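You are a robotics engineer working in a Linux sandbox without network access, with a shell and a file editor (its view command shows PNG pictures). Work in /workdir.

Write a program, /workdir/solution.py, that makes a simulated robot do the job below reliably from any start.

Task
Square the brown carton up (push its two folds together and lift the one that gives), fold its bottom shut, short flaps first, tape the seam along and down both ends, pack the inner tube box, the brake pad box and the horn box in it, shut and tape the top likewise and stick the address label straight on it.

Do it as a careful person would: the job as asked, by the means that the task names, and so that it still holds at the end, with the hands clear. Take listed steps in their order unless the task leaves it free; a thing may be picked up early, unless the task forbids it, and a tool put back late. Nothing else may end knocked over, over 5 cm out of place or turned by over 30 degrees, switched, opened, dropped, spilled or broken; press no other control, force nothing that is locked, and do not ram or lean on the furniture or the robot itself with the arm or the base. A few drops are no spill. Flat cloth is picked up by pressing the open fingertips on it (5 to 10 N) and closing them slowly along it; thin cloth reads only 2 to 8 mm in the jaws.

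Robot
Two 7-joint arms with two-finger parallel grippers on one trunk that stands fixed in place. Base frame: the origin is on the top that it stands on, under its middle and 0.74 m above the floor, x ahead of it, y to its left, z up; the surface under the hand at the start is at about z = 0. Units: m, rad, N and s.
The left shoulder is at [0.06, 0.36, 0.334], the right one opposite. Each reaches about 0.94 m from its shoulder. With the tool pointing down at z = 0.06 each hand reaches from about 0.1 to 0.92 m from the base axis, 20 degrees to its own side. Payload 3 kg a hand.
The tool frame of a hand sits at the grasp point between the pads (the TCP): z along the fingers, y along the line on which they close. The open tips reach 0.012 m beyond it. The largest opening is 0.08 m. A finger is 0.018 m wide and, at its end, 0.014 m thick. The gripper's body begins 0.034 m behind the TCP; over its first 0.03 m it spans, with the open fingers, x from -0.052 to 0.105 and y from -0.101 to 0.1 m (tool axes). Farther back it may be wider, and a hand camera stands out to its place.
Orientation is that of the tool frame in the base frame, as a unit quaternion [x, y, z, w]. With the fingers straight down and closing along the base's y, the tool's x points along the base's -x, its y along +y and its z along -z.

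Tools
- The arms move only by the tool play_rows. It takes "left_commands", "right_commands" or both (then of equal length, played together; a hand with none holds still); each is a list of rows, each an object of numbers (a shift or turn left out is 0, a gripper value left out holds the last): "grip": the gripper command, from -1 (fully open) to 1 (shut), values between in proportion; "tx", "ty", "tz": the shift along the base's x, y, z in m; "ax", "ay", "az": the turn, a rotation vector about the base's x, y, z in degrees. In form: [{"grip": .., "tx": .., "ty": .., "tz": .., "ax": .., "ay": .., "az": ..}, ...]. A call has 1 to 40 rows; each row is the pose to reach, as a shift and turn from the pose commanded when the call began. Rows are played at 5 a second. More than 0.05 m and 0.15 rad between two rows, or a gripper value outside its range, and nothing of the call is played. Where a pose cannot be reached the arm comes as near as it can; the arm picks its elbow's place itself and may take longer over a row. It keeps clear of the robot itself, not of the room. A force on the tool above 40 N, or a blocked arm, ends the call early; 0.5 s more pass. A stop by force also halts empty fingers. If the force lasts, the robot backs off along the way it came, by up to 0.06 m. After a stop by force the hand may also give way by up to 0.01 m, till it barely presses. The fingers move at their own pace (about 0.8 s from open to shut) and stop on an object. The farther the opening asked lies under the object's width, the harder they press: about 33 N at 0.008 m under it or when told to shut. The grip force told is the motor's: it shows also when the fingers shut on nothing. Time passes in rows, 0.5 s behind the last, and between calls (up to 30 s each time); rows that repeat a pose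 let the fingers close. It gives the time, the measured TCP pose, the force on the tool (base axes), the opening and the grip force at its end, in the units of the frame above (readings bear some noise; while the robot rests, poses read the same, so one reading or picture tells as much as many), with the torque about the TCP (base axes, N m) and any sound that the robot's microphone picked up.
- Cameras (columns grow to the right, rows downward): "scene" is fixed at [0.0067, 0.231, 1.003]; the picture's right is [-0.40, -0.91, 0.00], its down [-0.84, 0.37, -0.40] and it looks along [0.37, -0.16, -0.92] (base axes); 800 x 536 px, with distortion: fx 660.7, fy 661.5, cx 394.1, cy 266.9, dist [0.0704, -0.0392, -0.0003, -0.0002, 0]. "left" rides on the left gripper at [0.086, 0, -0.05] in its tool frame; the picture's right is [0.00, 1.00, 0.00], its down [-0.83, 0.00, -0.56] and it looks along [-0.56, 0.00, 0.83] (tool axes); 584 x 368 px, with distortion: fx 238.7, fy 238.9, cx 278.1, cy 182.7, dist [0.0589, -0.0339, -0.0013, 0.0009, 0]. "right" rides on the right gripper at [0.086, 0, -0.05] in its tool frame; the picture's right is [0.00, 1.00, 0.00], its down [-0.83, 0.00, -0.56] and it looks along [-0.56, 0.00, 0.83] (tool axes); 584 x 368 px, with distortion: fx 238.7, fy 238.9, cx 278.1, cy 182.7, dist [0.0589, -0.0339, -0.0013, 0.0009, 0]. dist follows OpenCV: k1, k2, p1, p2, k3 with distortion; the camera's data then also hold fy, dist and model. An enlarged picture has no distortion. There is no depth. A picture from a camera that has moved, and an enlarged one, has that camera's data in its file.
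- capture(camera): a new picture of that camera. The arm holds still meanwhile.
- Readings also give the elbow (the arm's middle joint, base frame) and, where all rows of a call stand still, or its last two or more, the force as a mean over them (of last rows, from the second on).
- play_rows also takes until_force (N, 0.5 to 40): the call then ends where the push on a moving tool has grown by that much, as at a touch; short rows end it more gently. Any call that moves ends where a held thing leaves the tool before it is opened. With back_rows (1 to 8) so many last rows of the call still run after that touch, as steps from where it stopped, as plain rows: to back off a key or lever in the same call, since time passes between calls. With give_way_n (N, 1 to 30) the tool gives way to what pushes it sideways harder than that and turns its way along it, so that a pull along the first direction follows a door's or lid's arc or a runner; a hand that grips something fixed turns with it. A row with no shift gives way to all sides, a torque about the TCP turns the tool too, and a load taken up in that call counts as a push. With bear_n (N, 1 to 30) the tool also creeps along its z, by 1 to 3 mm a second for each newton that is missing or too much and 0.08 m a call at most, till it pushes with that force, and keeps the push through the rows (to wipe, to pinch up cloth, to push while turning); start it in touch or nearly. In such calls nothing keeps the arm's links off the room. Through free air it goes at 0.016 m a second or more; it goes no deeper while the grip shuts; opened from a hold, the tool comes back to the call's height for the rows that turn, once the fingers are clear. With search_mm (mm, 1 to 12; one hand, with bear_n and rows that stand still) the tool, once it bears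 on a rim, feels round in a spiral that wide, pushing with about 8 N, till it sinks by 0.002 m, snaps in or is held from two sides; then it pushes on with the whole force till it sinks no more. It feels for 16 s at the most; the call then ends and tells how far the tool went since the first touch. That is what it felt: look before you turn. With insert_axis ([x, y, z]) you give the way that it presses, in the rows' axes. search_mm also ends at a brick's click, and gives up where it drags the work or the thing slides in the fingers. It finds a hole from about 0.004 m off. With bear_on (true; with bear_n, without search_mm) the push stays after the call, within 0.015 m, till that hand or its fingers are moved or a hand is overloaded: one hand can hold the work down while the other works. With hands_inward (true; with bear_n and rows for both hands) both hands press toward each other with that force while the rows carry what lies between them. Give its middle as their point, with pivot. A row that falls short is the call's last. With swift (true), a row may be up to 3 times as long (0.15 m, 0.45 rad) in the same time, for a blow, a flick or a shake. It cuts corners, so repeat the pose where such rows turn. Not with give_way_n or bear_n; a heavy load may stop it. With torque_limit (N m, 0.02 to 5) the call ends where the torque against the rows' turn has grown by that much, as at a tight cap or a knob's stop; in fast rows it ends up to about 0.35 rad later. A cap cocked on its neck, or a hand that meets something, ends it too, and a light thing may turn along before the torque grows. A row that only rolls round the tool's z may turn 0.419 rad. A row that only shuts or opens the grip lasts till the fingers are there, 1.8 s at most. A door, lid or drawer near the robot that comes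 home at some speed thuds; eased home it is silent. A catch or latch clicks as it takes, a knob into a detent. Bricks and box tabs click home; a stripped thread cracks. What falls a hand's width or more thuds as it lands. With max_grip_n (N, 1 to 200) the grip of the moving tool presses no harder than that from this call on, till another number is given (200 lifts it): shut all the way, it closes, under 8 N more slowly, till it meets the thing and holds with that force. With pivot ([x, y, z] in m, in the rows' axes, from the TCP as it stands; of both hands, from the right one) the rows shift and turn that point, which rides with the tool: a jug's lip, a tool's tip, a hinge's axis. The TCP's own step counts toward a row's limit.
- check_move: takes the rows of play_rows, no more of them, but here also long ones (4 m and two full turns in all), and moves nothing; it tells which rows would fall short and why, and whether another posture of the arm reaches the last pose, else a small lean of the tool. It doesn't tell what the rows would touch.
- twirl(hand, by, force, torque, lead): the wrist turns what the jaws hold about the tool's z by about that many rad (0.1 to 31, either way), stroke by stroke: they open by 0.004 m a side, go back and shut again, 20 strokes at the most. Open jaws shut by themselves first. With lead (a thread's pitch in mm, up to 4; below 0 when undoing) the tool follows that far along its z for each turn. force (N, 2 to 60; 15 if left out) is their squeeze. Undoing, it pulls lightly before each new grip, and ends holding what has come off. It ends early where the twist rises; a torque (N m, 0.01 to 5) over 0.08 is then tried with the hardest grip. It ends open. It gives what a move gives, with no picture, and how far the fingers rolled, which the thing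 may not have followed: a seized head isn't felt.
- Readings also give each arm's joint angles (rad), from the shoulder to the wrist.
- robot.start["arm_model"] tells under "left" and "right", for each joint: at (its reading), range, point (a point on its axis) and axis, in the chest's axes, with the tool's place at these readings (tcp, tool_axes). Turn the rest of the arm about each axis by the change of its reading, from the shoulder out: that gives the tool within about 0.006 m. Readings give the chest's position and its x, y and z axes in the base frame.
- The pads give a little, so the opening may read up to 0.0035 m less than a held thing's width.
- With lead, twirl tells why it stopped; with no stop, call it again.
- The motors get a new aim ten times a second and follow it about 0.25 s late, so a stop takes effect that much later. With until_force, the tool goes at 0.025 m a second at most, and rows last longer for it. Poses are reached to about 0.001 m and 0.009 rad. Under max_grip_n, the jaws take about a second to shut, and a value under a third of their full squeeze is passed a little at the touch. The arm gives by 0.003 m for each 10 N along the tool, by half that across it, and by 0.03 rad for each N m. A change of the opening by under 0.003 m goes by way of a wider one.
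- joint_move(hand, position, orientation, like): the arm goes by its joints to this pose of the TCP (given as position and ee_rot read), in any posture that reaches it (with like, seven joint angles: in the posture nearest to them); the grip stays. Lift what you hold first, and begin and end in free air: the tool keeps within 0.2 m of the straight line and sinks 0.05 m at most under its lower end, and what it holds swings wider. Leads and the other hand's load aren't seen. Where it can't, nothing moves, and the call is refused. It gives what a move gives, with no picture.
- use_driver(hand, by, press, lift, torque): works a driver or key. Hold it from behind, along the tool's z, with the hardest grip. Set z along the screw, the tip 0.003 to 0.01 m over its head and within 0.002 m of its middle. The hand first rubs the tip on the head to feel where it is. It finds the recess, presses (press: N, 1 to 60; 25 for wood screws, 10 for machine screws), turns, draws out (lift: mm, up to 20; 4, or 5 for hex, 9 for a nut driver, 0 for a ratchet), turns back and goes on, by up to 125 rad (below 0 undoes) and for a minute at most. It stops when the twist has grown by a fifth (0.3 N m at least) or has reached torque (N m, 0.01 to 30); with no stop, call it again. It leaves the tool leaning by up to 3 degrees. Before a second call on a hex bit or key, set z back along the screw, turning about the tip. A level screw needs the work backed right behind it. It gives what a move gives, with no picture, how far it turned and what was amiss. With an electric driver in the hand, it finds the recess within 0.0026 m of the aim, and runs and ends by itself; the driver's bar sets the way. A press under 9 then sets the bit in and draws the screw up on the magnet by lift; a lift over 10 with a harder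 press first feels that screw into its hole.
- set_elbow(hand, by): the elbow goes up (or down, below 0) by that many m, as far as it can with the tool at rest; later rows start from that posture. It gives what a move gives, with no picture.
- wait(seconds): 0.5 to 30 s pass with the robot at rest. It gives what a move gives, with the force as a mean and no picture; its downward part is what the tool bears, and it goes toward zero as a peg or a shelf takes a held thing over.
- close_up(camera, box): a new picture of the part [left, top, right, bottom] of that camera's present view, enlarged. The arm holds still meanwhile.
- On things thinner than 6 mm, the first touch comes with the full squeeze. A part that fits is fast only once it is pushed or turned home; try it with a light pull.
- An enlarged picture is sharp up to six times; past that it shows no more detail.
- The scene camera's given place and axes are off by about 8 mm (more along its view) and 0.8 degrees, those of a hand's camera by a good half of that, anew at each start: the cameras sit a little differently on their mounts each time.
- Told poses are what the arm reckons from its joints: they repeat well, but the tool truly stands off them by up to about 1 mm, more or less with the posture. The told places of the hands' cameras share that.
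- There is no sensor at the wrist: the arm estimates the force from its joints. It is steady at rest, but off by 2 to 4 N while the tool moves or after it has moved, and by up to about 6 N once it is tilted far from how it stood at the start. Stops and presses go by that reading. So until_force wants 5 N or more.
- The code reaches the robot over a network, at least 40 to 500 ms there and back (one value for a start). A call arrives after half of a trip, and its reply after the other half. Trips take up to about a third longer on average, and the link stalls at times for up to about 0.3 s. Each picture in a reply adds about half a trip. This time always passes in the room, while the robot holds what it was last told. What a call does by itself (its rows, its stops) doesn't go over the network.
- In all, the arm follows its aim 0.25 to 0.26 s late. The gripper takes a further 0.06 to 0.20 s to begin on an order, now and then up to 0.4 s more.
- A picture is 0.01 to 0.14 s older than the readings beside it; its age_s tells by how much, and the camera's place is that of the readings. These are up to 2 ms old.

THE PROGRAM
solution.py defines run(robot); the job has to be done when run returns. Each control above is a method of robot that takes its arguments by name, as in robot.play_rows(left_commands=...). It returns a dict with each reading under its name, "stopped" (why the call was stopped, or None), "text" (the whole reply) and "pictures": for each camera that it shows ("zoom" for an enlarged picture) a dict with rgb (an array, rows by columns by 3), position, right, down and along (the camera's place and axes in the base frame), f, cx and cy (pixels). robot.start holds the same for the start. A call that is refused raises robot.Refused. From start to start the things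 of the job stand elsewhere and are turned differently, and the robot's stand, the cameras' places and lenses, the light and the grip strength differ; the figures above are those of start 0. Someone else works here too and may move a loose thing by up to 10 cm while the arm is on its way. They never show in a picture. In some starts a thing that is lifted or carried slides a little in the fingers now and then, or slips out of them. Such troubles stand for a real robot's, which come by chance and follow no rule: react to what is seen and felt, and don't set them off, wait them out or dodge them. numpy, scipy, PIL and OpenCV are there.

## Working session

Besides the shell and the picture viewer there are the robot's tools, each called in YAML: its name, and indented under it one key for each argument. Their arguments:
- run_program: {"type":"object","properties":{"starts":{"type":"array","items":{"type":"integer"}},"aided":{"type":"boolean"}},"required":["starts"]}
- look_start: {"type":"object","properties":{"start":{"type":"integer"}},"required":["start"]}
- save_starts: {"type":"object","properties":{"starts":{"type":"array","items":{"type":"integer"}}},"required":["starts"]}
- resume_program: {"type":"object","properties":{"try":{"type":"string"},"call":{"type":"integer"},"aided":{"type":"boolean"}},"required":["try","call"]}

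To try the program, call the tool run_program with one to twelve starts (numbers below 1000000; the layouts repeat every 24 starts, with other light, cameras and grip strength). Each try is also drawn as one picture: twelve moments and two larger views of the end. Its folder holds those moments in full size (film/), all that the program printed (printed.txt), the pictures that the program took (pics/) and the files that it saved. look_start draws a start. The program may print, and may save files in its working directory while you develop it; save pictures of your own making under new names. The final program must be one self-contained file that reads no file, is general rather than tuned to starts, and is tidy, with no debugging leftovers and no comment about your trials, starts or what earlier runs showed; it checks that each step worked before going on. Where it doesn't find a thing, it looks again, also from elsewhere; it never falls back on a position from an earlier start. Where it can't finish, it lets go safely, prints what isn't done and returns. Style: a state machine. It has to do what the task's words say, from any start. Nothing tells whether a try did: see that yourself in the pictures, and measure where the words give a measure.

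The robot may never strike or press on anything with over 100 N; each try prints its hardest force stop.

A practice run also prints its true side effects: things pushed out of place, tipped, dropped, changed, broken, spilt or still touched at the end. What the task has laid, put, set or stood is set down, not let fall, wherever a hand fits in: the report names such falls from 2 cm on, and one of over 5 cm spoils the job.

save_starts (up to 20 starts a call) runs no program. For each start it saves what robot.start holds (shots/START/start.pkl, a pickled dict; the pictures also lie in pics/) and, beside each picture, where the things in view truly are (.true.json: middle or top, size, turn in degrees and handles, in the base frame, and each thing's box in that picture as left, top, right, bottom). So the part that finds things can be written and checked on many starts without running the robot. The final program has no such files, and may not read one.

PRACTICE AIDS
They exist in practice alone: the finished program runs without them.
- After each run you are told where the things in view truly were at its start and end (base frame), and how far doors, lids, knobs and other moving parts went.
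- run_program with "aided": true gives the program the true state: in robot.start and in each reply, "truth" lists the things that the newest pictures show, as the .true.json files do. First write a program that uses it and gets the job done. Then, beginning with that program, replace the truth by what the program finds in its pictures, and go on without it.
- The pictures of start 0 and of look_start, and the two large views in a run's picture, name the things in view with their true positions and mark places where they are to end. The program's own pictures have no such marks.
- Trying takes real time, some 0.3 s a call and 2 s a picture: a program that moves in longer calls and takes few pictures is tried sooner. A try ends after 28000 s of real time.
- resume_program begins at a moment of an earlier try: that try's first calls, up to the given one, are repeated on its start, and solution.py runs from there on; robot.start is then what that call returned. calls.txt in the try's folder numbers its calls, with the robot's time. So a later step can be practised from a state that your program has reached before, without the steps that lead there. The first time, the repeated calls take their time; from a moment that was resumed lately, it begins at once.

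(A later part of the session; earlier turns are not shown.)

```bash
cd /workdir && ls -la . dev tmp runs | head -120
```

```text
.:
total 76
drwxr-xr-x  9 agent agent  4096 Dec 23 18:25 .
drwxr-xr-x 22 root  root   4096 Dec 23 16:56 ..
drwxr-xr-x  2 agent agent  4096 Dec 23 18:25 __pycache__
-rwxr-xr-x  1 agent agent   140 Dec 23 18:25 build.sh
drwxr-xr-x  2 agent agent  4096 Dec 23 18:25 dev
drwxr-xr-x  2 agent agent  4096 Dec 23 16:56 pics
drwxr-xr-x 24 agent agent  4096 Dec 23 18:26 runs
drwxr-xr-x 26 agent agent  4096 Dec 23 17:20 shots
-rw-r--r--  1 agent agent 31760 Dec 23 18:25 solution.py
drwxr-xr-x  3 agent agent  4096 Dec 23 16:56 start0
drwxr-xr-x  3 agent agent  4096 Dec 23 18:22 tmp

dev:
total 96
drwxr-xr-x 2 agent agent 4096 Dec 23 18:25 .
drwxr-xr-x 9 agent agent 4096 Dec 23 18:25 ..
-rw-r--r-- 1 agent agent 4973 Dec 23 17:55 core.py
-rw-r--r-- 1 agent agent 6219 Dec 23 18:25 dbg.py
-rw-r--r-- 1 agent agent  604 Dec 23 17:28 e1.py
-rw-r--r-- 1 agent agent 1318 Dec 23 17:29 e2.py
-rw-r--r-- 1 agent agent 1789 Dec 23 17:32 e3.py
-rw-r--r-- 1 agent agent 1739 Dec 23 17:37 e4.py
-rw-r--r-- 1 agent agent 1748 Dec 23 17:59 e5.py
-rw-r--r-- 1 agent agent 1088 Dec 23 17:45 e6.py
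-rw-r--r-- 1 agent agent 1370 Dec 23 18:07 e7.py
-rw-r--r-- 1 agent agent 2073 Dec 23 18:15 e8.py
-rw-r--r-- 1 agent agent  664 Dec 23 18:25 e9.py
-rw-r--r-- 1 agent agent 9701 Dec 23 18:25 kin.py
-rw-r--r-- 1 agent agent 3862 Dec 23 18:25 mech.py
-rw-r--r-- 1 agent agent 6195 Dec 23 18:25 nav.py
-rw-r--r-- 1 agent agent 5023 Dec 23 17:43 plan.py
-rw-r--r-- 1 agent agent  146 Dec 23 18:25 x1.py

runs:
total 96
drwxr-xr-x 24 agent agent 4096 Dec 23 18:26 .
drwxr-xr-x  9 agent agent 4096 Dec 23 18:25 ..
drwxr-xr-x  4 agent agent 4096 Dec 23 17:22 003_start0
drwxr-xr-x  4 agent agent 4096 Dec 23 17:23 004_start22
drwxr-xr-x  4 agent agent 4096 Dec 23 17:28 005_start0
drwxr-xr-x  4 agent agent 4096 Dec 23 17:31 006_start0
drwxr-xr-x  4 agent agent 4096 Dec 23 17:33 007_start0
drwxr-xr-x  4 agent agent 4096 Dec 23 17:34 008_start9
drwxr-xr-x  4 agent agent 4096 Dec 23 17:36 009_start9
drwxr-xr-x  4 agent agent 4096 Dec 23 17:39 010_start12
drwxr-xr-x  4 agent agent 4096 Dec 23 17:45 011_start23
drwxr-xr-x  4 agent agent 4096 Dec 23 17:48 012_start22
drwxr-xr-x  4 agent agent 4096 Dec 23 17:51 013_start23
drwxr-xr-x  4 agent agent 4096 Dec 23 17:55 014_start10
drwxr-xr-x  4 agent agent 4096 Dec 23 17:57 015_start10
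drwxr-xr-x  4 agent agent 4096 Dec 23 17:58 016_start10
drwxr-xr-x  4 agent agent 4096 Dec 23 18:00 017_start22
drwxr-xr-x  4 agent agent 4096 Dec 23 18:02 018_start22
drwxr-xr-x  4 agent agent 4096 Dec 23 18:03 019_start22
drwxr-xr-x  4 agent agent 4096 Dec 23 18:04 020_start22
drwxr-xr-x  4 agent agent 4096 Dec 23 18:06 021_start22
drwxr-xr-x  4 agent agent 4096 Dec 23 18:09 022_start22
drwxr-xr-x  4 agent agent 4096 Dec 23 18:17 023_start12
drwxr-xr-x  4 agent agent 4096 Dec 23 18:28 024_start12

tmp:
total 10992
drwxr-xr-x 3 agent agent    4096 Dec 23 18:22 .
drwxr-xr-x 9 agent agent    4096 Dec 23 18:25 ..
-rw-r--r-- 1 agent agent    2166 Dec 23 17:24 camlib.py
-rw-r--r-- 1 agent agent    2749 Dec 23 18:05 dry.py
drwxr-xr-x 2 agent agent    4096 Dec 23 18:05 l17
-rw-r--r-- 1 agent agent     614 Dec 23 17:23 lib0.py
-rw-r--r-- 1 agent agent 2087090 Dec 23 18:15 m.png
-rw-r--r-- 1 agent agent 4581221 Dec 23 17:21 m0.png
-rw-r--r-- 1 agent agent 4525500 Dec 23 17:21 m1.png
-rw-r--r-- 1 agent agent     930 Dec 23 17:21 mont.py
-rw-r--r-- 1 agent agent     430 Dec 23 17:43 s1.py
-rw-r--r-- 1 agent agent     465 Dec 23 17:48 s2.py
-rw-r--r-- 1 agent agent     708 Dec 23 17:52 s3.py
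-rw-r--r-- 1 agent agent     983 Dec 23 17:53 s4.py
-rw-r--r-- 1 agent agent    2031 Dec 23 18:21 s5.py
-rw-r--r-- 1 agent agent     724 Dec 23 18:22 s6.py
-rw-r--r-- 1 agent agent    1535 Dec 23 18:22 s7.py
```

```bash
cd /workdir && cat dev/core.py dev/kin.py
```

```text
import math
import numpy as np
import cv2
from scipy.spatial.transform import Rotation as Rot

X, Y, Z = np.eye(3)
HANDS = ("left", "right")
OPEN, SHUT = -1.0, 1.0
rad = math.radians


def vec(*a):
    return np.array(a, float)


def unit(v):
    v = np.asarray(v, float)
    return v / np.linalg.norm(v)


def turn(axis, angle):
    return Rot.from_rotvec(unit(axis) * angle).as_matrix()


def rotvec(R):
    return Rot.from_matrix(R).as_rotvec()


def tool(z, x):
    """Tool axes with the fingers along z and the camera's side toward x."""
    z = unit(z)
    x = unit(np.asarray(x, float) - z * np.dot(x, z))
    return np.column_stack([x, np.cross(z, x), z])


def gap(width):
    """The gripper command for this opening."""
    return float(np.clip(1 - width / 0.04, -1, 1))


class Pose:
    def __init__(self, p, R, grip=None):
        self.p, self.R, self.grip = np.array(p, float), np.array(R, float), grip

    def moved(self, d, grip=None):
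        return Pose(self.p + d, self.R, grip)

    def toward(self, other, t):
        R = Rot.from_rotvec(rotvec(other.R @ self.R.T) * t).as_matrix() @ self.R
        return Pose(self.p + (other.p - self.p) * t, R, other.grip)


CAM_AT = vec(0.086, 0, -0.05)
CAM_AXES = Rot.from_matrix(np.array([[0, 1, 0], [-0.827, 0, -0.5622], [-0.5622, 0, 0.827]]).T).as_matrix()


def view_pose(eye, target, right):
    along = unit(np.subtract(target, eye))
    right = unit(np.asarray(right, float) - along * np.dot(right, along))
    R = np.column_stack([right, np.cross(along, right), along]) @ CAM_AXES.T
    return Pose(np.asarray(eye) - R @ CAM_AT, R)


class Arms:
    """Both arms, commanded by poses in the base frame."""

    def __init__(self, robot):
        self.robot = robot
        self.reply = robot.start
        self.aim = {h: self.pose(h) for h in HANDS}

    def pose(self, hand):
        return Pose(self.reply[hand + "_position"], Rot.from_quat(self.reply[hand + "_ee_rot"]).as_matrix())

    def force(self, hand):
        return np.array(self.reply[hand + "_wrist_force"])

    def width(self, hand):
        return self.reply[hand + "_width"]

    def joints(self, hand):
        return np.array(self.reply[hand + "_joint angles"])

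    def sync(self, *hands):
        for h in hands or HANDS:
            self.aim[h] = self.pose(h)

    def rows(self, hand, poses):
        start, out = self.aim[hand], []
        for q in poses:
            row = dict(zip(("tx", "ty", "tz"), map(float, q.p - start.p)))
            row.update(zip(("ax", "ay", "az"), map(float, np.degrees(rotvec(q.R @ start.R.T)))))
            if q.grip is not None:
                row["grip"] = float(q.grip)
            out.append(row)
        return out

    def play(self, paths, **options):
        """Play one pose a row; gives why it stopped, or None."""
        count = len(next(iter(paths.values())))
        for i in range(0, count, 40):
            args = {h + "_commands": self.rows(h, p[i:i + 40]) for h, p in paths.items()}
            self.reply = self.robot.play_rows(**args, **options)
            if self.reply["stopped"]:
                self.sync()
                return self.reply["stopped"]
            short = [key for key in self.reply if "out of reach" in key]
            if short:
                print("SHORT", short[0][:10], self.reply[short[0]])
                self.sync(*paths)
                return short[0]
            for h, p in paths.items():
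                self.aim[h] = p[i:i + 40][-1]
        return None

    def move(self, step=0.04, spin=0.13, hold=0, left=None, right=None, **options):
        """Go through waypoints on straight lines, both hands in step."""
        ways = {h: w if isinstance(w, list) else [w] for h, w in (("left", left), ("right", right)) if w is not None}
        paths = {h: [] for h in ways}
        last = {h: self.aim[h] for h in ways}
        for i in range(max(map(len, ways.values()))):
            goal = {h: w[min(i, len(w) - 1)] for h, w in ways.items()}
            n = max(max(np.linalg.norm(goal[h].p - last[h].p) / step,
                        np.linalg.norm(rotvec(goal[h].R @ last[h].R.T)) / spin) for h in ways)
            n = max(1, math.ceil(n - 1e-6))
            for h in ways:
                paths[h] += [last[h].toward(goal[h], (k + 1) / n) for k in range(n)]
            last = goal
        for h in ways:
            paths[h] += [paths[h][-1]] * hold
        return self.play(paths, **options)

    def grip(self, hand, value, **options):
        return self.play({hand: [self.aim[hand].moved(0, value)]}, **options)

    def swing(self, hand, pose, like=None):
        args = dict(hand=hand, position=pose.p.tolist(), orientation=Rot.from_matrix(pose.R).as_quat().tolist())
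        if like is not None:
            args["like"] = [float(a) for a in like]
        self.reply = self.robot.joint_move(**args)
        self.aim[hand] = self.pose(hand) if self.reply["stopped"] else Pose(pose.p, pose.R)
        return self.reply["stopped"]


# Arm geometry. Joint readings are mapped onto the usual link frames of the arm.
SHOULDER = {"left": vec(0.06, 0.36, 0.334), "right": vec(0.06, -0.36, 0.334)}
UPPER, FORE, CRANK, WRIST, HAND = 0.316, 0.384, 0.0825, 0.088, 0.2072
JOINT_LO = vec(-2.862, -1.728, -2.862, 0.105, -2.862, -0.2, -3.648)
JOINT_HI = vec(2.862, 1.728, 2.862, 3.037, 2.862, 3.124, 2.077)
MIRROR, FLIP = np.diag([1.0, -1.0, 1.0]), np.diag([-1.0, 1.0, -1.0])


def _rot(axis, q):
    c, s = np.cos(q), np.sin(q)
    R = np.zeros(np.shape(q) + (3, 3))
    i, j = (axis + 1) % 3, (axis + 2) % 3
    R[..., axis, axis] = 1
    R[..., i, i], R[..., i, j], R[..., j, i], R[..., j, j] = c, -s, s, c
    return R


def links(q):
    """Origin and axes of the right arm's seven links and of its tool, from the shoulder, for q (..., 7)."""
    o = np.zeros(q.shape[:-1] + (3,))
    R1 = _rot(2, q[..., 0])
    R2 = R1 @ _rot(1, q[..., 1])
    R3 = R2 @ _rot(2, q[..., 2])
    elbow = R3 @ vec(CRANK, 0, UPPER)
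    R4 = R3 @ _rot(1, q[..., 3])
    wrist = elbow + R4 @ vec(-CRANK, 0, FORE)
    R5 = R4 @ _rot(2, q[..., 4])
    R6 = R5 @ _rot(1, q[..., 5] - math.pi)
    flange = wrist + R6 @ vec(WRIST, 0, 0)
    R7 = R6 @ _rot(2, -q[..., 6]) @ FLIP
    return [(o, R1), (o, R2), (o, R3), (elbow, R4), (wrist, R5), (wrist, R6), (flange + R7[..., 2] * HAND, R7)]


def as_right(hand, pose):
    """A tool pose from the shoulder; the left arm's is mirrored so that one model serves both."""
    p, R = pose.p - SHOULDER[hand], pose.R
    return (MIRROR @ p, MIRROR @ R @ MIRROR) if hand == "left" else (p, R)


def forward(hand, q):
    p, R = links(np.asarray(q, float))[-1]
    if hand == "left":
        p, R = MIRROR @ p, MIRROR @ R @ MIRROR
    return Pose(p + SHOULDER[hand], R)


def follow(hand, q, poses):
    """The joints (len(poses), n, 7) along a tool path from n start postures, moving the joints least."""
    out = []
    for pose in poses:
        p, R = as_right(hand, pose)
        for _ in range(3):
            L = links(q)
            tcp, axes = L[-1]
            spin = np.stack([M[..., k] for (_, M), k in zip(L, (2, 1, 2, 1, 2, 1, 2))], -2)
            arms = tcp[:, None] - np.stack([o for o, _ in L], -2)
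            J = np.concatenate([np.cross(spin, arms), spin], -1)
            error = np.concatenate([p - tcp, 0.5 * np.cross(axes, R[None], axis=1).sum(-1)], -1)
            step = np.linalg.solve(J.swapaxes(1, 2) @ J + 1e-5 * np.eye(6), error[..., None])
            q = q + np.clip((J @ step)[..., 0], -0.4, 0.4)
        lost = np.linalg.norm(links(q)[-1][0] - p, axis=-1) > 0.002
        q = np.where(lost[:, None], JOINT_HI + 1, q)
        out.append(q)
    return np.array(out)


def postures(hand, pose, spacing=0.04):
    """The joint solutions (n, 7) for a tool pose, sampled along the last joint."""
    p, R = as_right(hand, pose)
    q7 = np.arange(JOINT_LO[6], JOINT_HI[6], spacing)
    R6 = R @ FLIP @ _rot(2, q7)
    wrist = p - HAND * R[:, 2] - WRIST * R6[..., 0]
    la, lb = math.hypot(CRANK, UPPER), math.hypot(CRANK, FORE)
    out = []
    with np.errstate(invalid="ignore"):
        q4 = math.atan2(CRANK, UPPER) + math.atan2(CRANK, FORE) + np.arccos(
            (np.sum(wrist ** 2, -1) - la ** 2 - lb ** 2) / (2 * la * lb))
        v4 = _rot(1, -q4) @ vec(CRANK, 0, UPPER) + vec(-CRANK, 0, FORE)
        v6 = np.einsum("nij,ni->nj", R6, wrist)
        mid, half = np.arctan2(-v6[:, 0], v6[:, 2]), np.arccos(v4[:, 2] / np.hypot(v6[:, 0], v6[:, 2]))
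        for b in (mid + half, mid - half):
            w = np.einsum("nij,nj->ni", _rot(1, b), v6)
            q5 = np.arctan2(0, v4[:, 0]) - np.arctan2(w[:, 1], w[:, 0])
            R3 = R6 @ _rot(1, -b) @ _rot(2, -q5) @ _rot(1, -q4)
            for s in (1, -1):
                q = np.stack([np.arctan2(s * R3[:, 1, 2], s * R3[:, 0, 2]), s * np.arccos(np.clip(R3[:, 2, 2], -1, 1)),
                              np.arctan2(s * R3[:, 2, 1], -s * R3[:, 2, 0]), q4, q5, b + math.pi, q7], -1)
                out.append(JOINT_LO + (q - JOINT_LO) % (2 * math.pi))
    out = np.concatenate(out)
    return out[np.all(out <= JOINT_HI, -1)]


# Balls (x, y, z, radius) that cover the links; keyed by the link's number, 6 is the hand.
BALLS = {
    0: [(0, 0, -0.28, 0.1), (0, 0, -0.19, 0.07), (0, 0, -0.11, 0.07), (0, 0.06, 0, 0.07), (0, -0.06, 0, 0.07)],
    2: [(0, 0, 0.09, 0.07), (0, 0, 0.16, 0.062), (0, 0, 0.22, 0.062), (0.04, 0, 0.28, 0.07),
        (CRANK, 0.055, UPPER, 0.06), (CRANK, -0.055, UPPER, 0.06)],
    3: [(-0.05, 0, 0.04, 0.068), (-CRANK, 0, 0.11, 0.06), (-CRANK, 0, 0.17, 0.058)],
    4: [(0, 0.05, -0.16, 0.04), (0, 0.075, -0.11, 0.038), (0, 0.08, -0.06, 0.04), (0, 0.07, 0, 0.055)],
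    5: [(0, 0, 0, 0.052), (0.045, 0, 0, 0.05), (WRIST, 0, 0.04, 0.047), (WRIST, 0, -0.02, 0.047),
        (WRIST, 0, -0.07, 0.047)],
    6: [(0, y, z, 0.025) for y in (-0.082, -0.04, 0, 0.04, 0.082) for z in (-0.055, -0.09)]
    + [(0.092, 0, -0.067, 0.025), (0.055, 0, -0.085, 0.012), (-0.04, 0, -0.064, 0.024),
       (-0.06, 0.06, -0.125, 0.022), (-0.06, -0.06, -0.125, 0.022)],
}
FINGER_BALLS = [(0, y, 0, 0.014) for y in (-0.047, 0, 0.047)]
POLE = np.array([(0.018 - 0.2 * z, 0, z, 0.022) for z in np.arange(0.09, 1.0, 0.035)]
                + [(x, 0, 0.06, 0.045) for x in (-0.05, 0, 0.05)])


def balls(hand, q, load=()):
    """Centres (..., n, 3), radii and link numbers of an arm's balls; those of a load count as link 7."""
    L, centres, radii, owner = links(q), [], [], []
    for k, group in list(BALLS.items()) + ([(7, load)] if len(load) else []):
        b = np.array(group, float)
        if hand == "left" and k >= 4:
            b[:, 1] *= -1
        o, R = L[min(k, 6)]
        centres.append(o[..., None, :] + b[:, :3] @ R.swapaxes(-1, -2))
        radii.append(b[:, 3])
        owner.append(np.full(len(b), k))
    centres = np.concatenate(centres, -2)
    if hand == "left":
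        centres = centres @ MIRROR
    return centres + SHOULDER[hand], np.concatenate(radii), np.concatenate(owner)


def ball_gap(a, ra, b, rb):
    square = (a * a).sum(-1)[..., None] + (b * b).sum(-1)[..., None, :] - 2 * a @ b.swapaxes(-1, -2)
    return (np.sqrt(np.maximum(square, 0)) - ra[:, None] - rb).min((-1, -2))


class Block:
    """A box in the room: its middle, its axes and its size."""

    def __init__(self, p, R, size):
        self.p, self.R, self.size = np.array(p, float), np.array(R, float), np.array(size, float)

    def at(self, *local):
        return self.p + self.R @ vec(*local)

    def distance(self, points):
        d = np.abs((points - self.p) @ self.R) - self.size / 2
        return np.linalg.norm(np.maximum(d, 0), axis=-1) + np.minimum(d.max(-1), 0)


def _skin(lo, hi, spacing=0.02):
    grid = np.stack(np.meshgrid(*[np.linspace(a, b, 2 + int((b - a) / spacing)) for a, b in zip(lo, hi)]), -1)
    grid = grid.reshape(-1, 3)
    return grid[((grid == lo) | (grid == hi)).any(1)]


HAND_SKIN = np.concatenate([_skin((-0.02, -0.103, -0.112), (0.02, 0.103, -0.034)),
                            _skin((-0.052, -0.018, -0.083), (-0.02, 0.018, -0.045)),
                            _skin((0.075, -0.018, -0.085), (0.11, 0.018, -0.05))])
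FINGER_SKIN = _skin((-0.009, 0, -0.03), (0.009, 0.014, 0.012))


def hand_room(poses, blocks, touching=()):
    """The room between the hand and the things along a path; the fingers may touch the things named."""
    body = np.array([q.p + HAND_SKIN @ q.R.T for q in poses])
    fingers = []
    for q in poses:
        finger = FINGER_SKIN + Y * (0.04 if q.grip is None else 0.02 * (1 - q.grip))
        fingers.append(q.p + np.concatenate([finger, finger @ MIRROR]) @ q.R.T)
    whole = np.concatenate([body, fingers], 1)
    room = {"hand at table": body[..., 2].min()}
    for name, block in blocks.items():
        room["hand at " + name] = block.distance(body if name in touching else whole).min()
    return room


def clearances(hand, q, blocks, others=None, load=(), free=False):
    """How much room (m) postures q (..., 7) leave, by kind; a joint's distance to its stop counts at 0.2 m/rad."""
    c, r, k = balls(hand, q, load)

    def pair(one, two):
        return ball_gap(c[..., one, :], r[one], c[..., two, :], r[two])

    moving, arm = k > 0, (k > 0) & (k < 6)
    room = {"joints": 0.2 * np.minimum(q - JOINT_LO, JOINT_HI - q).min(-1),
            "self": np.minimum(np.minimum(pair(k >= 4, k == 0), pair(k >= 6, (k == 2) | (k == 3))) - 0.01,
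                               pair(k >= 6, k == 4) + 0.015),
            "pole": ball_gap(c[..., moving, :], r[moving], POLE[:, :3], POLE[:, 3]),
            "table": (c[..., arm, 2] - r[arm]).min(-1) - 0.02,
            "wall": (0.74 - c[..., 0] - r).min(-1)}
    coarse = moving if free else arm
    for name, block in blocks.items():
        room[name] = (block.distance(c[..., coarse, :]) - r[coarse]).min(-1)
    if others is not None:
        room["other arm"] = ball_gap(c[..., moving, :], r[moving], *others) - 0.01
    return room


def least(room):
    return np.min(list(room.values()), 0)


def dense(ways, step=0.04, spin=0.13):
    out = [ways[0]]
    for a, b in zip(ways, ways[1:]):
        n = max(1, math.ceil(max(np.linalg.norm(a.p - b.p) / step, np.linalg.norm(rotvec(b.R @ a.R.T)) / spin)))
        out += [a.toward(b, (i + 1) / n) for i in range(n)]
    return out


def rate_starts(hand, ways, blocks, others=None, load=()):
    """The start postures for a tool path, each with the least room that it leaves along the way."""
    q = postures(hand, ways[0])
    q = q[least(clearances(hand, q, blocks, others, load)) > -0.03]
    if not len(q):
        return q, np.zeros(0)
    return q, least(clearances(hand, follow(hand, q, dense(ways)), blocks, others, load)).min(0)
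```

```bash
cd /workdir && cat dev/nav.py dev/mech.py dev/dbg.py
```

```text
class Trouble(Exception):
    """A step did not work."""


def other(hand):
    return HANDS[hand == "left"]


class Mover(Arms):
    """Arms that know the room: they choose postures and swing between them without touching anything."""

    def __init__(self, robot):
        super().__init__(robot)
        self.blocks = {}
        self.load = {h: [] for h in HANDS}
        self.random = np.random.default_rng(0)

    def others(self, hand):
        h = other(hand)
        return balls(h, self.joints(h), self.load[h] + FINGER_BALLS)[:2]

    def free_room(self, hand, q, others):
        """The room that postures leave in free air, fingers and load included."""
        load = self.load[hand] + FINGER_BALLS
        c, r, _ = balls(hand, q, load)
        room = clearances(hand, q, self.blocks, others, load, free=True)
        room["joints"] = room["joints"] + 0.02
        return np.minimum(least(room), (c[..., 5:, 2] - r[5:]).min(-1))

    def fit(self, hand, ways, enough, others):
        """The best start posture for a tool path, the postures along it and the room that they leave."""
        q = postures(hand, ways[0])
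        q = q[least(clearances(hand, q, self.blocks, others, self.load[hand])) > -0.02]
        if not len(q):
            return None, -1.0
        track = follow(hand, q, dense(ways))
        room = least(clearances(hand, track, self.blocks, others, self.load[hand])).min(0)
        room = np.minimum(room, self.free_room(hand, q, others) + 0.01)
        i = (np.minimum(room, enough) + 0.1 * room - 0.003 * np.linalg.norm(q - self.joints(hand), axis=1)).argmax()
        return track[:, i], room[i]

    def choose(self, options, touching=(), enough=0.04, tries=12):
        """The best of several plans, each a tool path for one hand or both; earlier plans win a tie."""
        ranked = [(min(3 * min(hand_room(dense(w), self.blocks, touching).values()) for w in plan.values()), plan)
                  for plan in options]
        ranked.sort(key=lambda entry: -min(entry[0], enough))
        best = (-1.0, None, None)
        for room, plan in ranked[:tries]:
            if min(room, enough) <= best[0]:
                break
            tracks = {}
            for hand, ways in plan.items():
                others = self.others(hand) if len(plan) == 1 else self.swept(tracks, plan)
                tracks[hand], margin = self.fit(hand, ways, enough, others)
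                room = min(room, margin, enough)
                if room <= best[0]:
                    break
            else:
                best = (room, plan, tracks)
        return best

    def swept(self, tracks, plan):
        """Balls of the arm that is planned already, at the ends and in the middle of its track."""
        for hand, track in tracks.items():
            c, r, k = balls(hand, track[[0, len(track) // 2, -1]])
            return c[:, k < 6].reshape(-1, 3), np.tile(r[k < 6], 3)
        return None

    def line_room(self, hand, a, b):
        """The least room on straight joint paths from a to b (both (..., 7))."""
        t = np.linspace(0, 1, 25).reshape((-1,) + (1,) * max(np.ndim(a), np.ndim(b)))
        q = a + (b - a) * t
        tcp = links(q)[-1][0]
        stray = np.linalg.norm(tcp - tcp[0] - (tcp[-1] - tcp[0]) * t, axis=-1).max(0) > 0.19
        sinks = tcp[..., 2].min(0) < np.minimum(tcp[0, ..., 2], tcp[-1, ..., 2]) - 0.045
        return np.where(stray | sinks, -1.0, self.free_room(hand, q, self.others(hand)).min(0))

    def route(self, hand, goal):
        """Postures to swing through, the goal last."""
        start = self.joints(hand)
        need = min(0.025, self.free_room(hand, np.array([start, goal]), self.others(hand)).min() - 0.004)
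        if self.line_room(hand, start, goal) >= need:
            return [goal]
        sides = [[[start]], [[goal]]]
        for spread in (0.3, 0.5, 0.7, 0.9, 0.5, 0.9):
            t = self.random.uniform(0.1, 0.9, (400, 1))
            vias = np.clip(start + (goal - start) * t + self.random.normal(0, spread, (400, 7)), JOINT_LO + 0.1, JOINT_HI - 0.1)
            vias = vias[self.free_room(hand, vias, self.others(hand)) > 0.04][:60]
            reached = [{}, {}]
            for side, chains in zip(reached, sides):
                ends = np.array([c[-1] for c in chains])
                for pick in (np.zeros(len(vias), int), np.linalg.norm(vias[:, None] - ends, axis=-1).argmin(1)):
                    for i in np.flatnonzero(self.line_room(hand, ends[pick], vias) >= need):
                        side.setdefault(i, chains[pick[i]] + [vias[i]])
            found = [reached[0][i] + reached[1][i][-2::-1] for i in reached[0] if i in reached[1]]
            if found:
                return min(found, key=lambda c: np.linalg.norm(np.diff(c, axis=0), axis=1).sum())[1:]
            for side, chains in zip(reached, sides):
                chains += side.values()
        raise Trouble("no free way for the %s arm" % hand)

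    def travel(self, hand, pose, goal):
        """Swing through free air to a pose, in the posture goal."""
        for _ in range(3):
            try:
                chain = self.route(hand, goal)
                for q in chain:
                    if self.swing(hand, pose if q is chain[-1] else forward(hand, q), q):
                        raise Trouble("the %s arm met something" % hand)
                return
            except self.robot.Refused as refusal:
                print("REFUSED", refusal)
                self.sync(hand)
                self.move(**{hand: self.aim[hand].moved(0.03 * Z)})
        raise Trouble("the %s arm cannot get there" % hand)

    def approach(self, options, touching=(), need=0.0, **limits):
        """Go to the start of the best plan, in postures that can follow it; gives that plan."""
        room, plan, tracks = self.choose(options, touching, **limits)
        if plan: why(self, room, options.index(plan), plan, tracks, touching)
        if room < need:
            raise Trouble("it is out of reach")
        order = sorted(plan, key=lambda h: -self.free_room(h, tracks[h][0], self.others(h)))
        for hand in order:
            self.travel(hand, plan[hand][0], tracks[hand][0])
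        return plan


# The carton: half its outer length, height and width, its flaps' length, and how far out and up they are hinged.
HALF = vec(0.119, 0.053, 0.084)
FLAP = 0.0815
HINGE = {"short": (0.117, 0.047), "long": (0.082, 0.051)}


def leaning(tip, out, tilt, camera=1, grip=SHUT):
    """Fingers that lean by tilt toward out, their inner edge at tip; the camera is on the outer side or (-1) the inner."""
    R = tool(-Z * math.cos(tilt) - out * math.sin(tilt), camera * (out * math.cos(tilt) - Z * math.sin(tilt)))
    return Pose(tip - R @ vec(-0.009 * camera, 0, 0.012), R, grip)


class Carton:
    """The squared carton: its middle and its axes (along, toward its top, across)."""

    def __init__(self, p, R, shut=False):
        self.p, self.R, self.shut = np.array(p, float), np.array(R, float), shut

    def body(self):
        below = HALF[1] if self.shut else 0.0510 + FLAP
        above = 0.0510 + FLAP
        return Block(self.p + self.R[:, 1] * (above - below) / 2, self.R, (2 * HALF[0], above + below, 2 * HALF[2]))

    def standing(self, xy, R, lift=0.0):
        """The carton turned to R, with its lowest corner this high over the table."""
        moved = Carton((*xy, 0), R, self.shut)
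        block = moved.body()
        moved.p[2] = lift + np.abs(R[2]) @ block.size / 2 - block.p[2]
        return moved


class Packer(Mover):
    def carry_plan(self, goal, point, slant, tilt, width):
        """Tool paths of both hands that clamp the carton by its end walls and set it down as goal."""
        start = self.carton
        stages = [start]
        for t in np.linspace(0, 1, 7):
            R = Rot.from_rotvec(rotvec(goal.R @ start.R.T) * t).as_matrix() @ start.R
            stages.append(start.standing((start.p + (goal.p - start.p) * t)[:2], R, 0.02))
        stages.append(goal)
        up = start.R.T @ Z
        up = turn(X, slant) @ unit(up * (0, 1, 1))
        plan = {}
        for hand, side in (("left", -1), ("right", 1)):
            R = tool(-side * X * math.cos(tilt) - up * math.sin(tilt), up)
            tip = side * HALF[0] * X + point - R @ vec(0.009, 0, 0.012)

            def at(stage, away):
                return Pose(stage.p + stage.R @ (tip + side * away * X), stage.R @ R, gap(width))

            plan[hand] = ([at(start, 0.04).moved(0.06 * Z), at(start, 0.02)] + [at(s, -0.003) for s in stages]
                          + [at(goal, 0.02), at(goal, 0.04).moved(0.06 * Z)])
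        return plan

    def carry(self, goal):
        start = self.carton
        swing = rotvec(start.R.T @ goal.R)[0]
        ups = [start.R.T @ Z * (0, 1, 1), goal.R.T @ Z * (0, 1, 1)]
        point = np.clip(ups[0] + ups[1], -1, 1) * (0, 0.02, 0.05)
        options = [self.carry_plan(goal, point, -swing * share, rad(tilt), 0.03)
                   for tilt in (35, 25, 45, 15) for share in (0.5, 0.25, 0.75, 0.0, 1.0)]
        self.blocks["carton"] = start.body()
        for hand in HANDS:
            self.grip(hand, gap(0.03))
        del self.blocks["carton"]
        room, plan, tracks = self.choose(options, tries=20)
        self.blocks["carton"] = start.body()
        why(self, room, options.index(plan), plan, tracks)
        for hand in HANDS:
            self.travel(hand, plan[hand][0], tracks[hand][0])
        part = lambda a, b: {h: w[a:b] for h, w in plan.items()}
        self.move(**part(1, 2), hold=2); cstate(self, 'near')
        self.move(**part(2, 3), step=0.006, hold=3); cstate(self, 'clamp')
        self.move(**part(3, 4), step=0.01, hold=2); cstate(self, 'lift')
        self.move(**part(4, -3), step=0.02, spin=0.08, hold=2); cstate(self, 'turned')
        self.move(**part(-3, -2), step=0.006, hold=2); cstate(self, 'down')
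        self.move(**part(-2, -1), step=0.006); cstate(self, 'off')
        self.move(**part(-1, None))
        self.carton = goal
        self.blocks["carton"] = goal.body()

np.set_printoptions(precision=3, suppress=True, linewidth=200)
def show(a, tag='', hands=HANDS, st=None):
    r=a.reply
    s='[%s] t=%.1f'%(tag,r['clock'])
    for h in hands:
        s+=' | %s p=%s err=%s f=%s w=%.4f'%(h[0],np.array(r[h+'_position']),np.round((np.array(r[h+'_position'])-a.aim[h].p)*1000,1),r[h+'_wrist_force'],r[h+'_width'])
    if r['stopped']: s+=' STOP:'+str(r['stopped'])
    print(s)
def truth(r):
    return {t['name']:t for t in r.get('truth',[])}
def ctruth(r,tag=''):
    T=truth(r); s=tag
    for n,t in T.items():
        if n=='brown carton': s+=' C%s yaw%s tilt%s sz%s'%(t['centre'],t['yaw'],t['tilt'],t['size'])
        elif n.startswith('brown carton') and 'now' in t: s+=' '+''.join(w[0] if w!='bottom' else 'B' for w in n.split()[2:])+'=%d'%t['now']
    print(s)
def snap(a,tag='',cam='scene'):
    r=a.robot.capture(camera=cam); ctruth(r,tag); return r
def gun_axes(u,phi):
    h=u*math.cos(phi)+Z*math.sin(phi); gz=np.cross(Z,u); gx=-h
    return np.column_stack([gx,np.cross(gz,gx),gz])
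def grip_in_gun(x=-0.19,beta=0,flip=1):
    z=vec(math.sin(beta),0,-math.cos(beta)); return Pose([x,0.0335,0],tool(z,flip*X))
def on(G,o,g): return Pose(o+G@g.p,G@g.R)
def gtruth(a,tag,g,hand='right'):
    t=truth(a.reply).get('red tape gun'); P=a.pose(hand); G=P.R@g.R.T; o=P.p-G@g.p
    s='%s t=%.0f F=%s M=%s w=%.4f gf=%.0f'%(tag,a.reply['clock'],a.reply[hand+'_wrist_force'],a.reply[hand+'_moment'],a.width(hand),a.reply[hand+'_grip_force'])
    if t: s+=' off(gun mm)=%s'%np.round(G.T@(vec(*t['centre'])-o-G@vec(-0.1415,0.0505,0))*1e3)
    print(s,a.reply['stopped'] or '')
SCENE={}
def zoom_at(a,cam,P,size):
    if cam=='scene':
        if not SCENE: SCENE.update(a.robot.start.get('pictures',{}).get(cam) or a.robot.capture(camera=cam)['pictures'][cam])
        pic=SCENE; H,W=pic['rgb'].shape[:2]
    else:
        h=a.pose(cam); R=h.R@CAM_AXES; pic=dict(position=h.p+h.R@CAM_AT,right=R[:,0],down=R[:,1],along=R[:,2],f=238.7,cx=280,cy=183); W,H=584,368
    d=np.asarray(P)-pic['position']; z=d@pic['along']; u=pic['f']*(d@pic['right'])/z+pic['cx']; v=pic['f']*(d@pic['down'])/z+pic['cy']
    w=pic['f']*size/z/2; h=w*H/W
    if z<0.02 or not (0<u<W and 0<v<H): return a.robot.capture(camera=cam)
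    return a.robot.close_up(camera=cam,box=[int(max(0,u-w)),int(max(0,v-h)),int(min(W,u+w)),int(min(H,v+h))])
def blocks_from_truth(a):
    for n,t in truth(a.reply).items():
        if 'size' not in t or 'centre' not in t or n.startswith('brown') or n.startswith('address'): continue
        R=turn(Z,rad(t['yaw'])); c=vec(*t['centre'])
        if n=='carton leaflet':
            a.blocks['leaflet']=Block(vec(c[0],c[1],0)+R@vec(0,0.03,0.102),R@turn(X,rad(58.7)),[0.43,0.31,0.1])
        else: a.blocks[{'red tape gun':'gun','label feeder':'feeder'}.get(n,n)]=Block(c,R,t['size'])
GUN_BALLS=[(0,0,0,0.03),(-0.04,0.025,0,0.035),(-0.103,0.06,0,0.06)]+[(x,0.0335,0,0.022) for x in (-0.22,-0.25,-0.28)]
def gun_load(g):
    return [tuple(g.R.T@(vec(*b[:3])-g.p))+(b[3],) for b in GUN_BALLS]
def why(a,total,index,plan,tracks,touching=()):
    s='approach #%d %.0f'%(index,1e3*total)
    for hand,Q in tracks.items():
        room=clearances(hand,Q,a.blocks,a.others(hand) if len(plan)==1 else None,a.load[hand])
        k=sorted(room,key=lambda n:room[n].min())[:2]; hr=hand_room(dense(plan[hand]),a.blocks,touching); h=min(hr,key=hr.get)
        s+=' |%s '%hand[0]+' '.join('%s %.0f@%d/%d'%(n,1e3*room[n].min(),room[n].argmin(),len(Q)) for n in k)+' %s %.0f'%(h,1e3*hr[h])
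    print(s)
import pickle as _pk, traceback as _tb
class Logged:
    def __init__(s,robot): s._r=robot; s.start=robot.start; s.Refused=robot.Refused; s.log=[('start',{},{k:v for k,v in robot.start.items() if k!='pictures'})]
    def __getattr__(s,n):
        def call(**k):
            r=getattr(s._r,n)(**k); s.log.append((n,k,{q:v for q,v in r.items() if q!='pictures'})); return r
        return call
def run(robot):
    L=Logged(robot)
    try: main(L)
    except Exception as e:
        f=_tb.extract_tb(e.__traceback__); print('CRASH',repr(e),[(x.name,x.lineno) for x in f[1:]])
    finally:
        if not hasattr(robot,'dry_') or robot.dry_ is not True: _pk.dump(L.log,open('log.pkl','wb'))
def views(target,eyes,rolls=(0,-40,40,-80,80,180)):
    out=[]
    for e in eyes:
        d=unit(np.subtract(target,e)); r=np.cross(d,Z) if abs(d[2])<0.99 else -Y
        out+=[[view_pose(e,target,turn(d,rad(k))@r)] for k in rolls]
    return out
def true_carton(a,cams=('scene',)):
    """box-frame fit: returns (front-wall centre, axes[e1,e2,n], alpha, dict)"""
    T={}
    for c in cams: T.update(truth(a.robot.capture(camera=c)))
    return fit_carton(T)
def fit_carton(T):
    T={n[13:]:t for n,t in T.items() if n.startswith('brown carton')}
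    al=[T[n]['now'] if n!='back wall' else 180-T[n]['now'] for n in ('left wall','right wall','back wall') if n in T]
    al=rad(al[0]) if al else rad(90); d=vec(math.cos(al),0,math.sin(al)); o=vec(-d[2],0,d[0])
    W={'front':vec(0,0,0),'left':vec(-.115,0,.002)+.08*d+.002*o,'right':vec(.115,0,.002)+.08*d-.002*o,'back':vec(0,0,.004)+.16*d}
    A,B=[],[]
    for w,p in W.items():
        n='' if w=='front' else w+' wall'
        if n in T: A.append(p); B.append(T[n]['centre'])
        for e,s in (('top',1),('bottom',-1)):
            n='%s %s flap'%(w,e)
            if n in T: A.append(p+Y*s*(.051 if w in ('front','back') else .047)); B.append(T[n]['pivot'])
    A,B=np.array(A),np.array(B)
    if len(A)<3 or np.linalg.matrix_rank(A-A.mean(0),1e-3)<2:
        t=T['']; return vec(*t['centre']),turn(Z,rad(t['yaw'])),al,T
    R=Rot.align_vectors(B-B.mean(0),A-A.mean(0))[0].as_matrix()
    return B.mean(0)-R@A.mean(0),R,al,T
def cstate(a,tag,hands=HANDS):
    T=truth(a.reply); s='%s t=%.0f'%(tag,a.reply['clock'])
    for h in hands: s+=' F%s=%s'%(h[0],np.round(a.force(h)).astype(int))
    try:
        p,R,al,T=fit_carton(T); s+=' p=%s e1=%s e2=%s al=%.0f '%(p,np.round(R[:,0],2),np.round(R[:,1],2),math.degrees(al))
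        s+=' '.join('%s%s=%.0f'%(n[0],n.split()[1][0].upper(),t['now']) for n,t in sorted(T.items()) if 'flap' in n and abs(t['now'])>1.5)
    except Exception as e: s+=' ?'
    print(s.replace('  ',' '),(a.reply['stopped'] or '')[:60])
```

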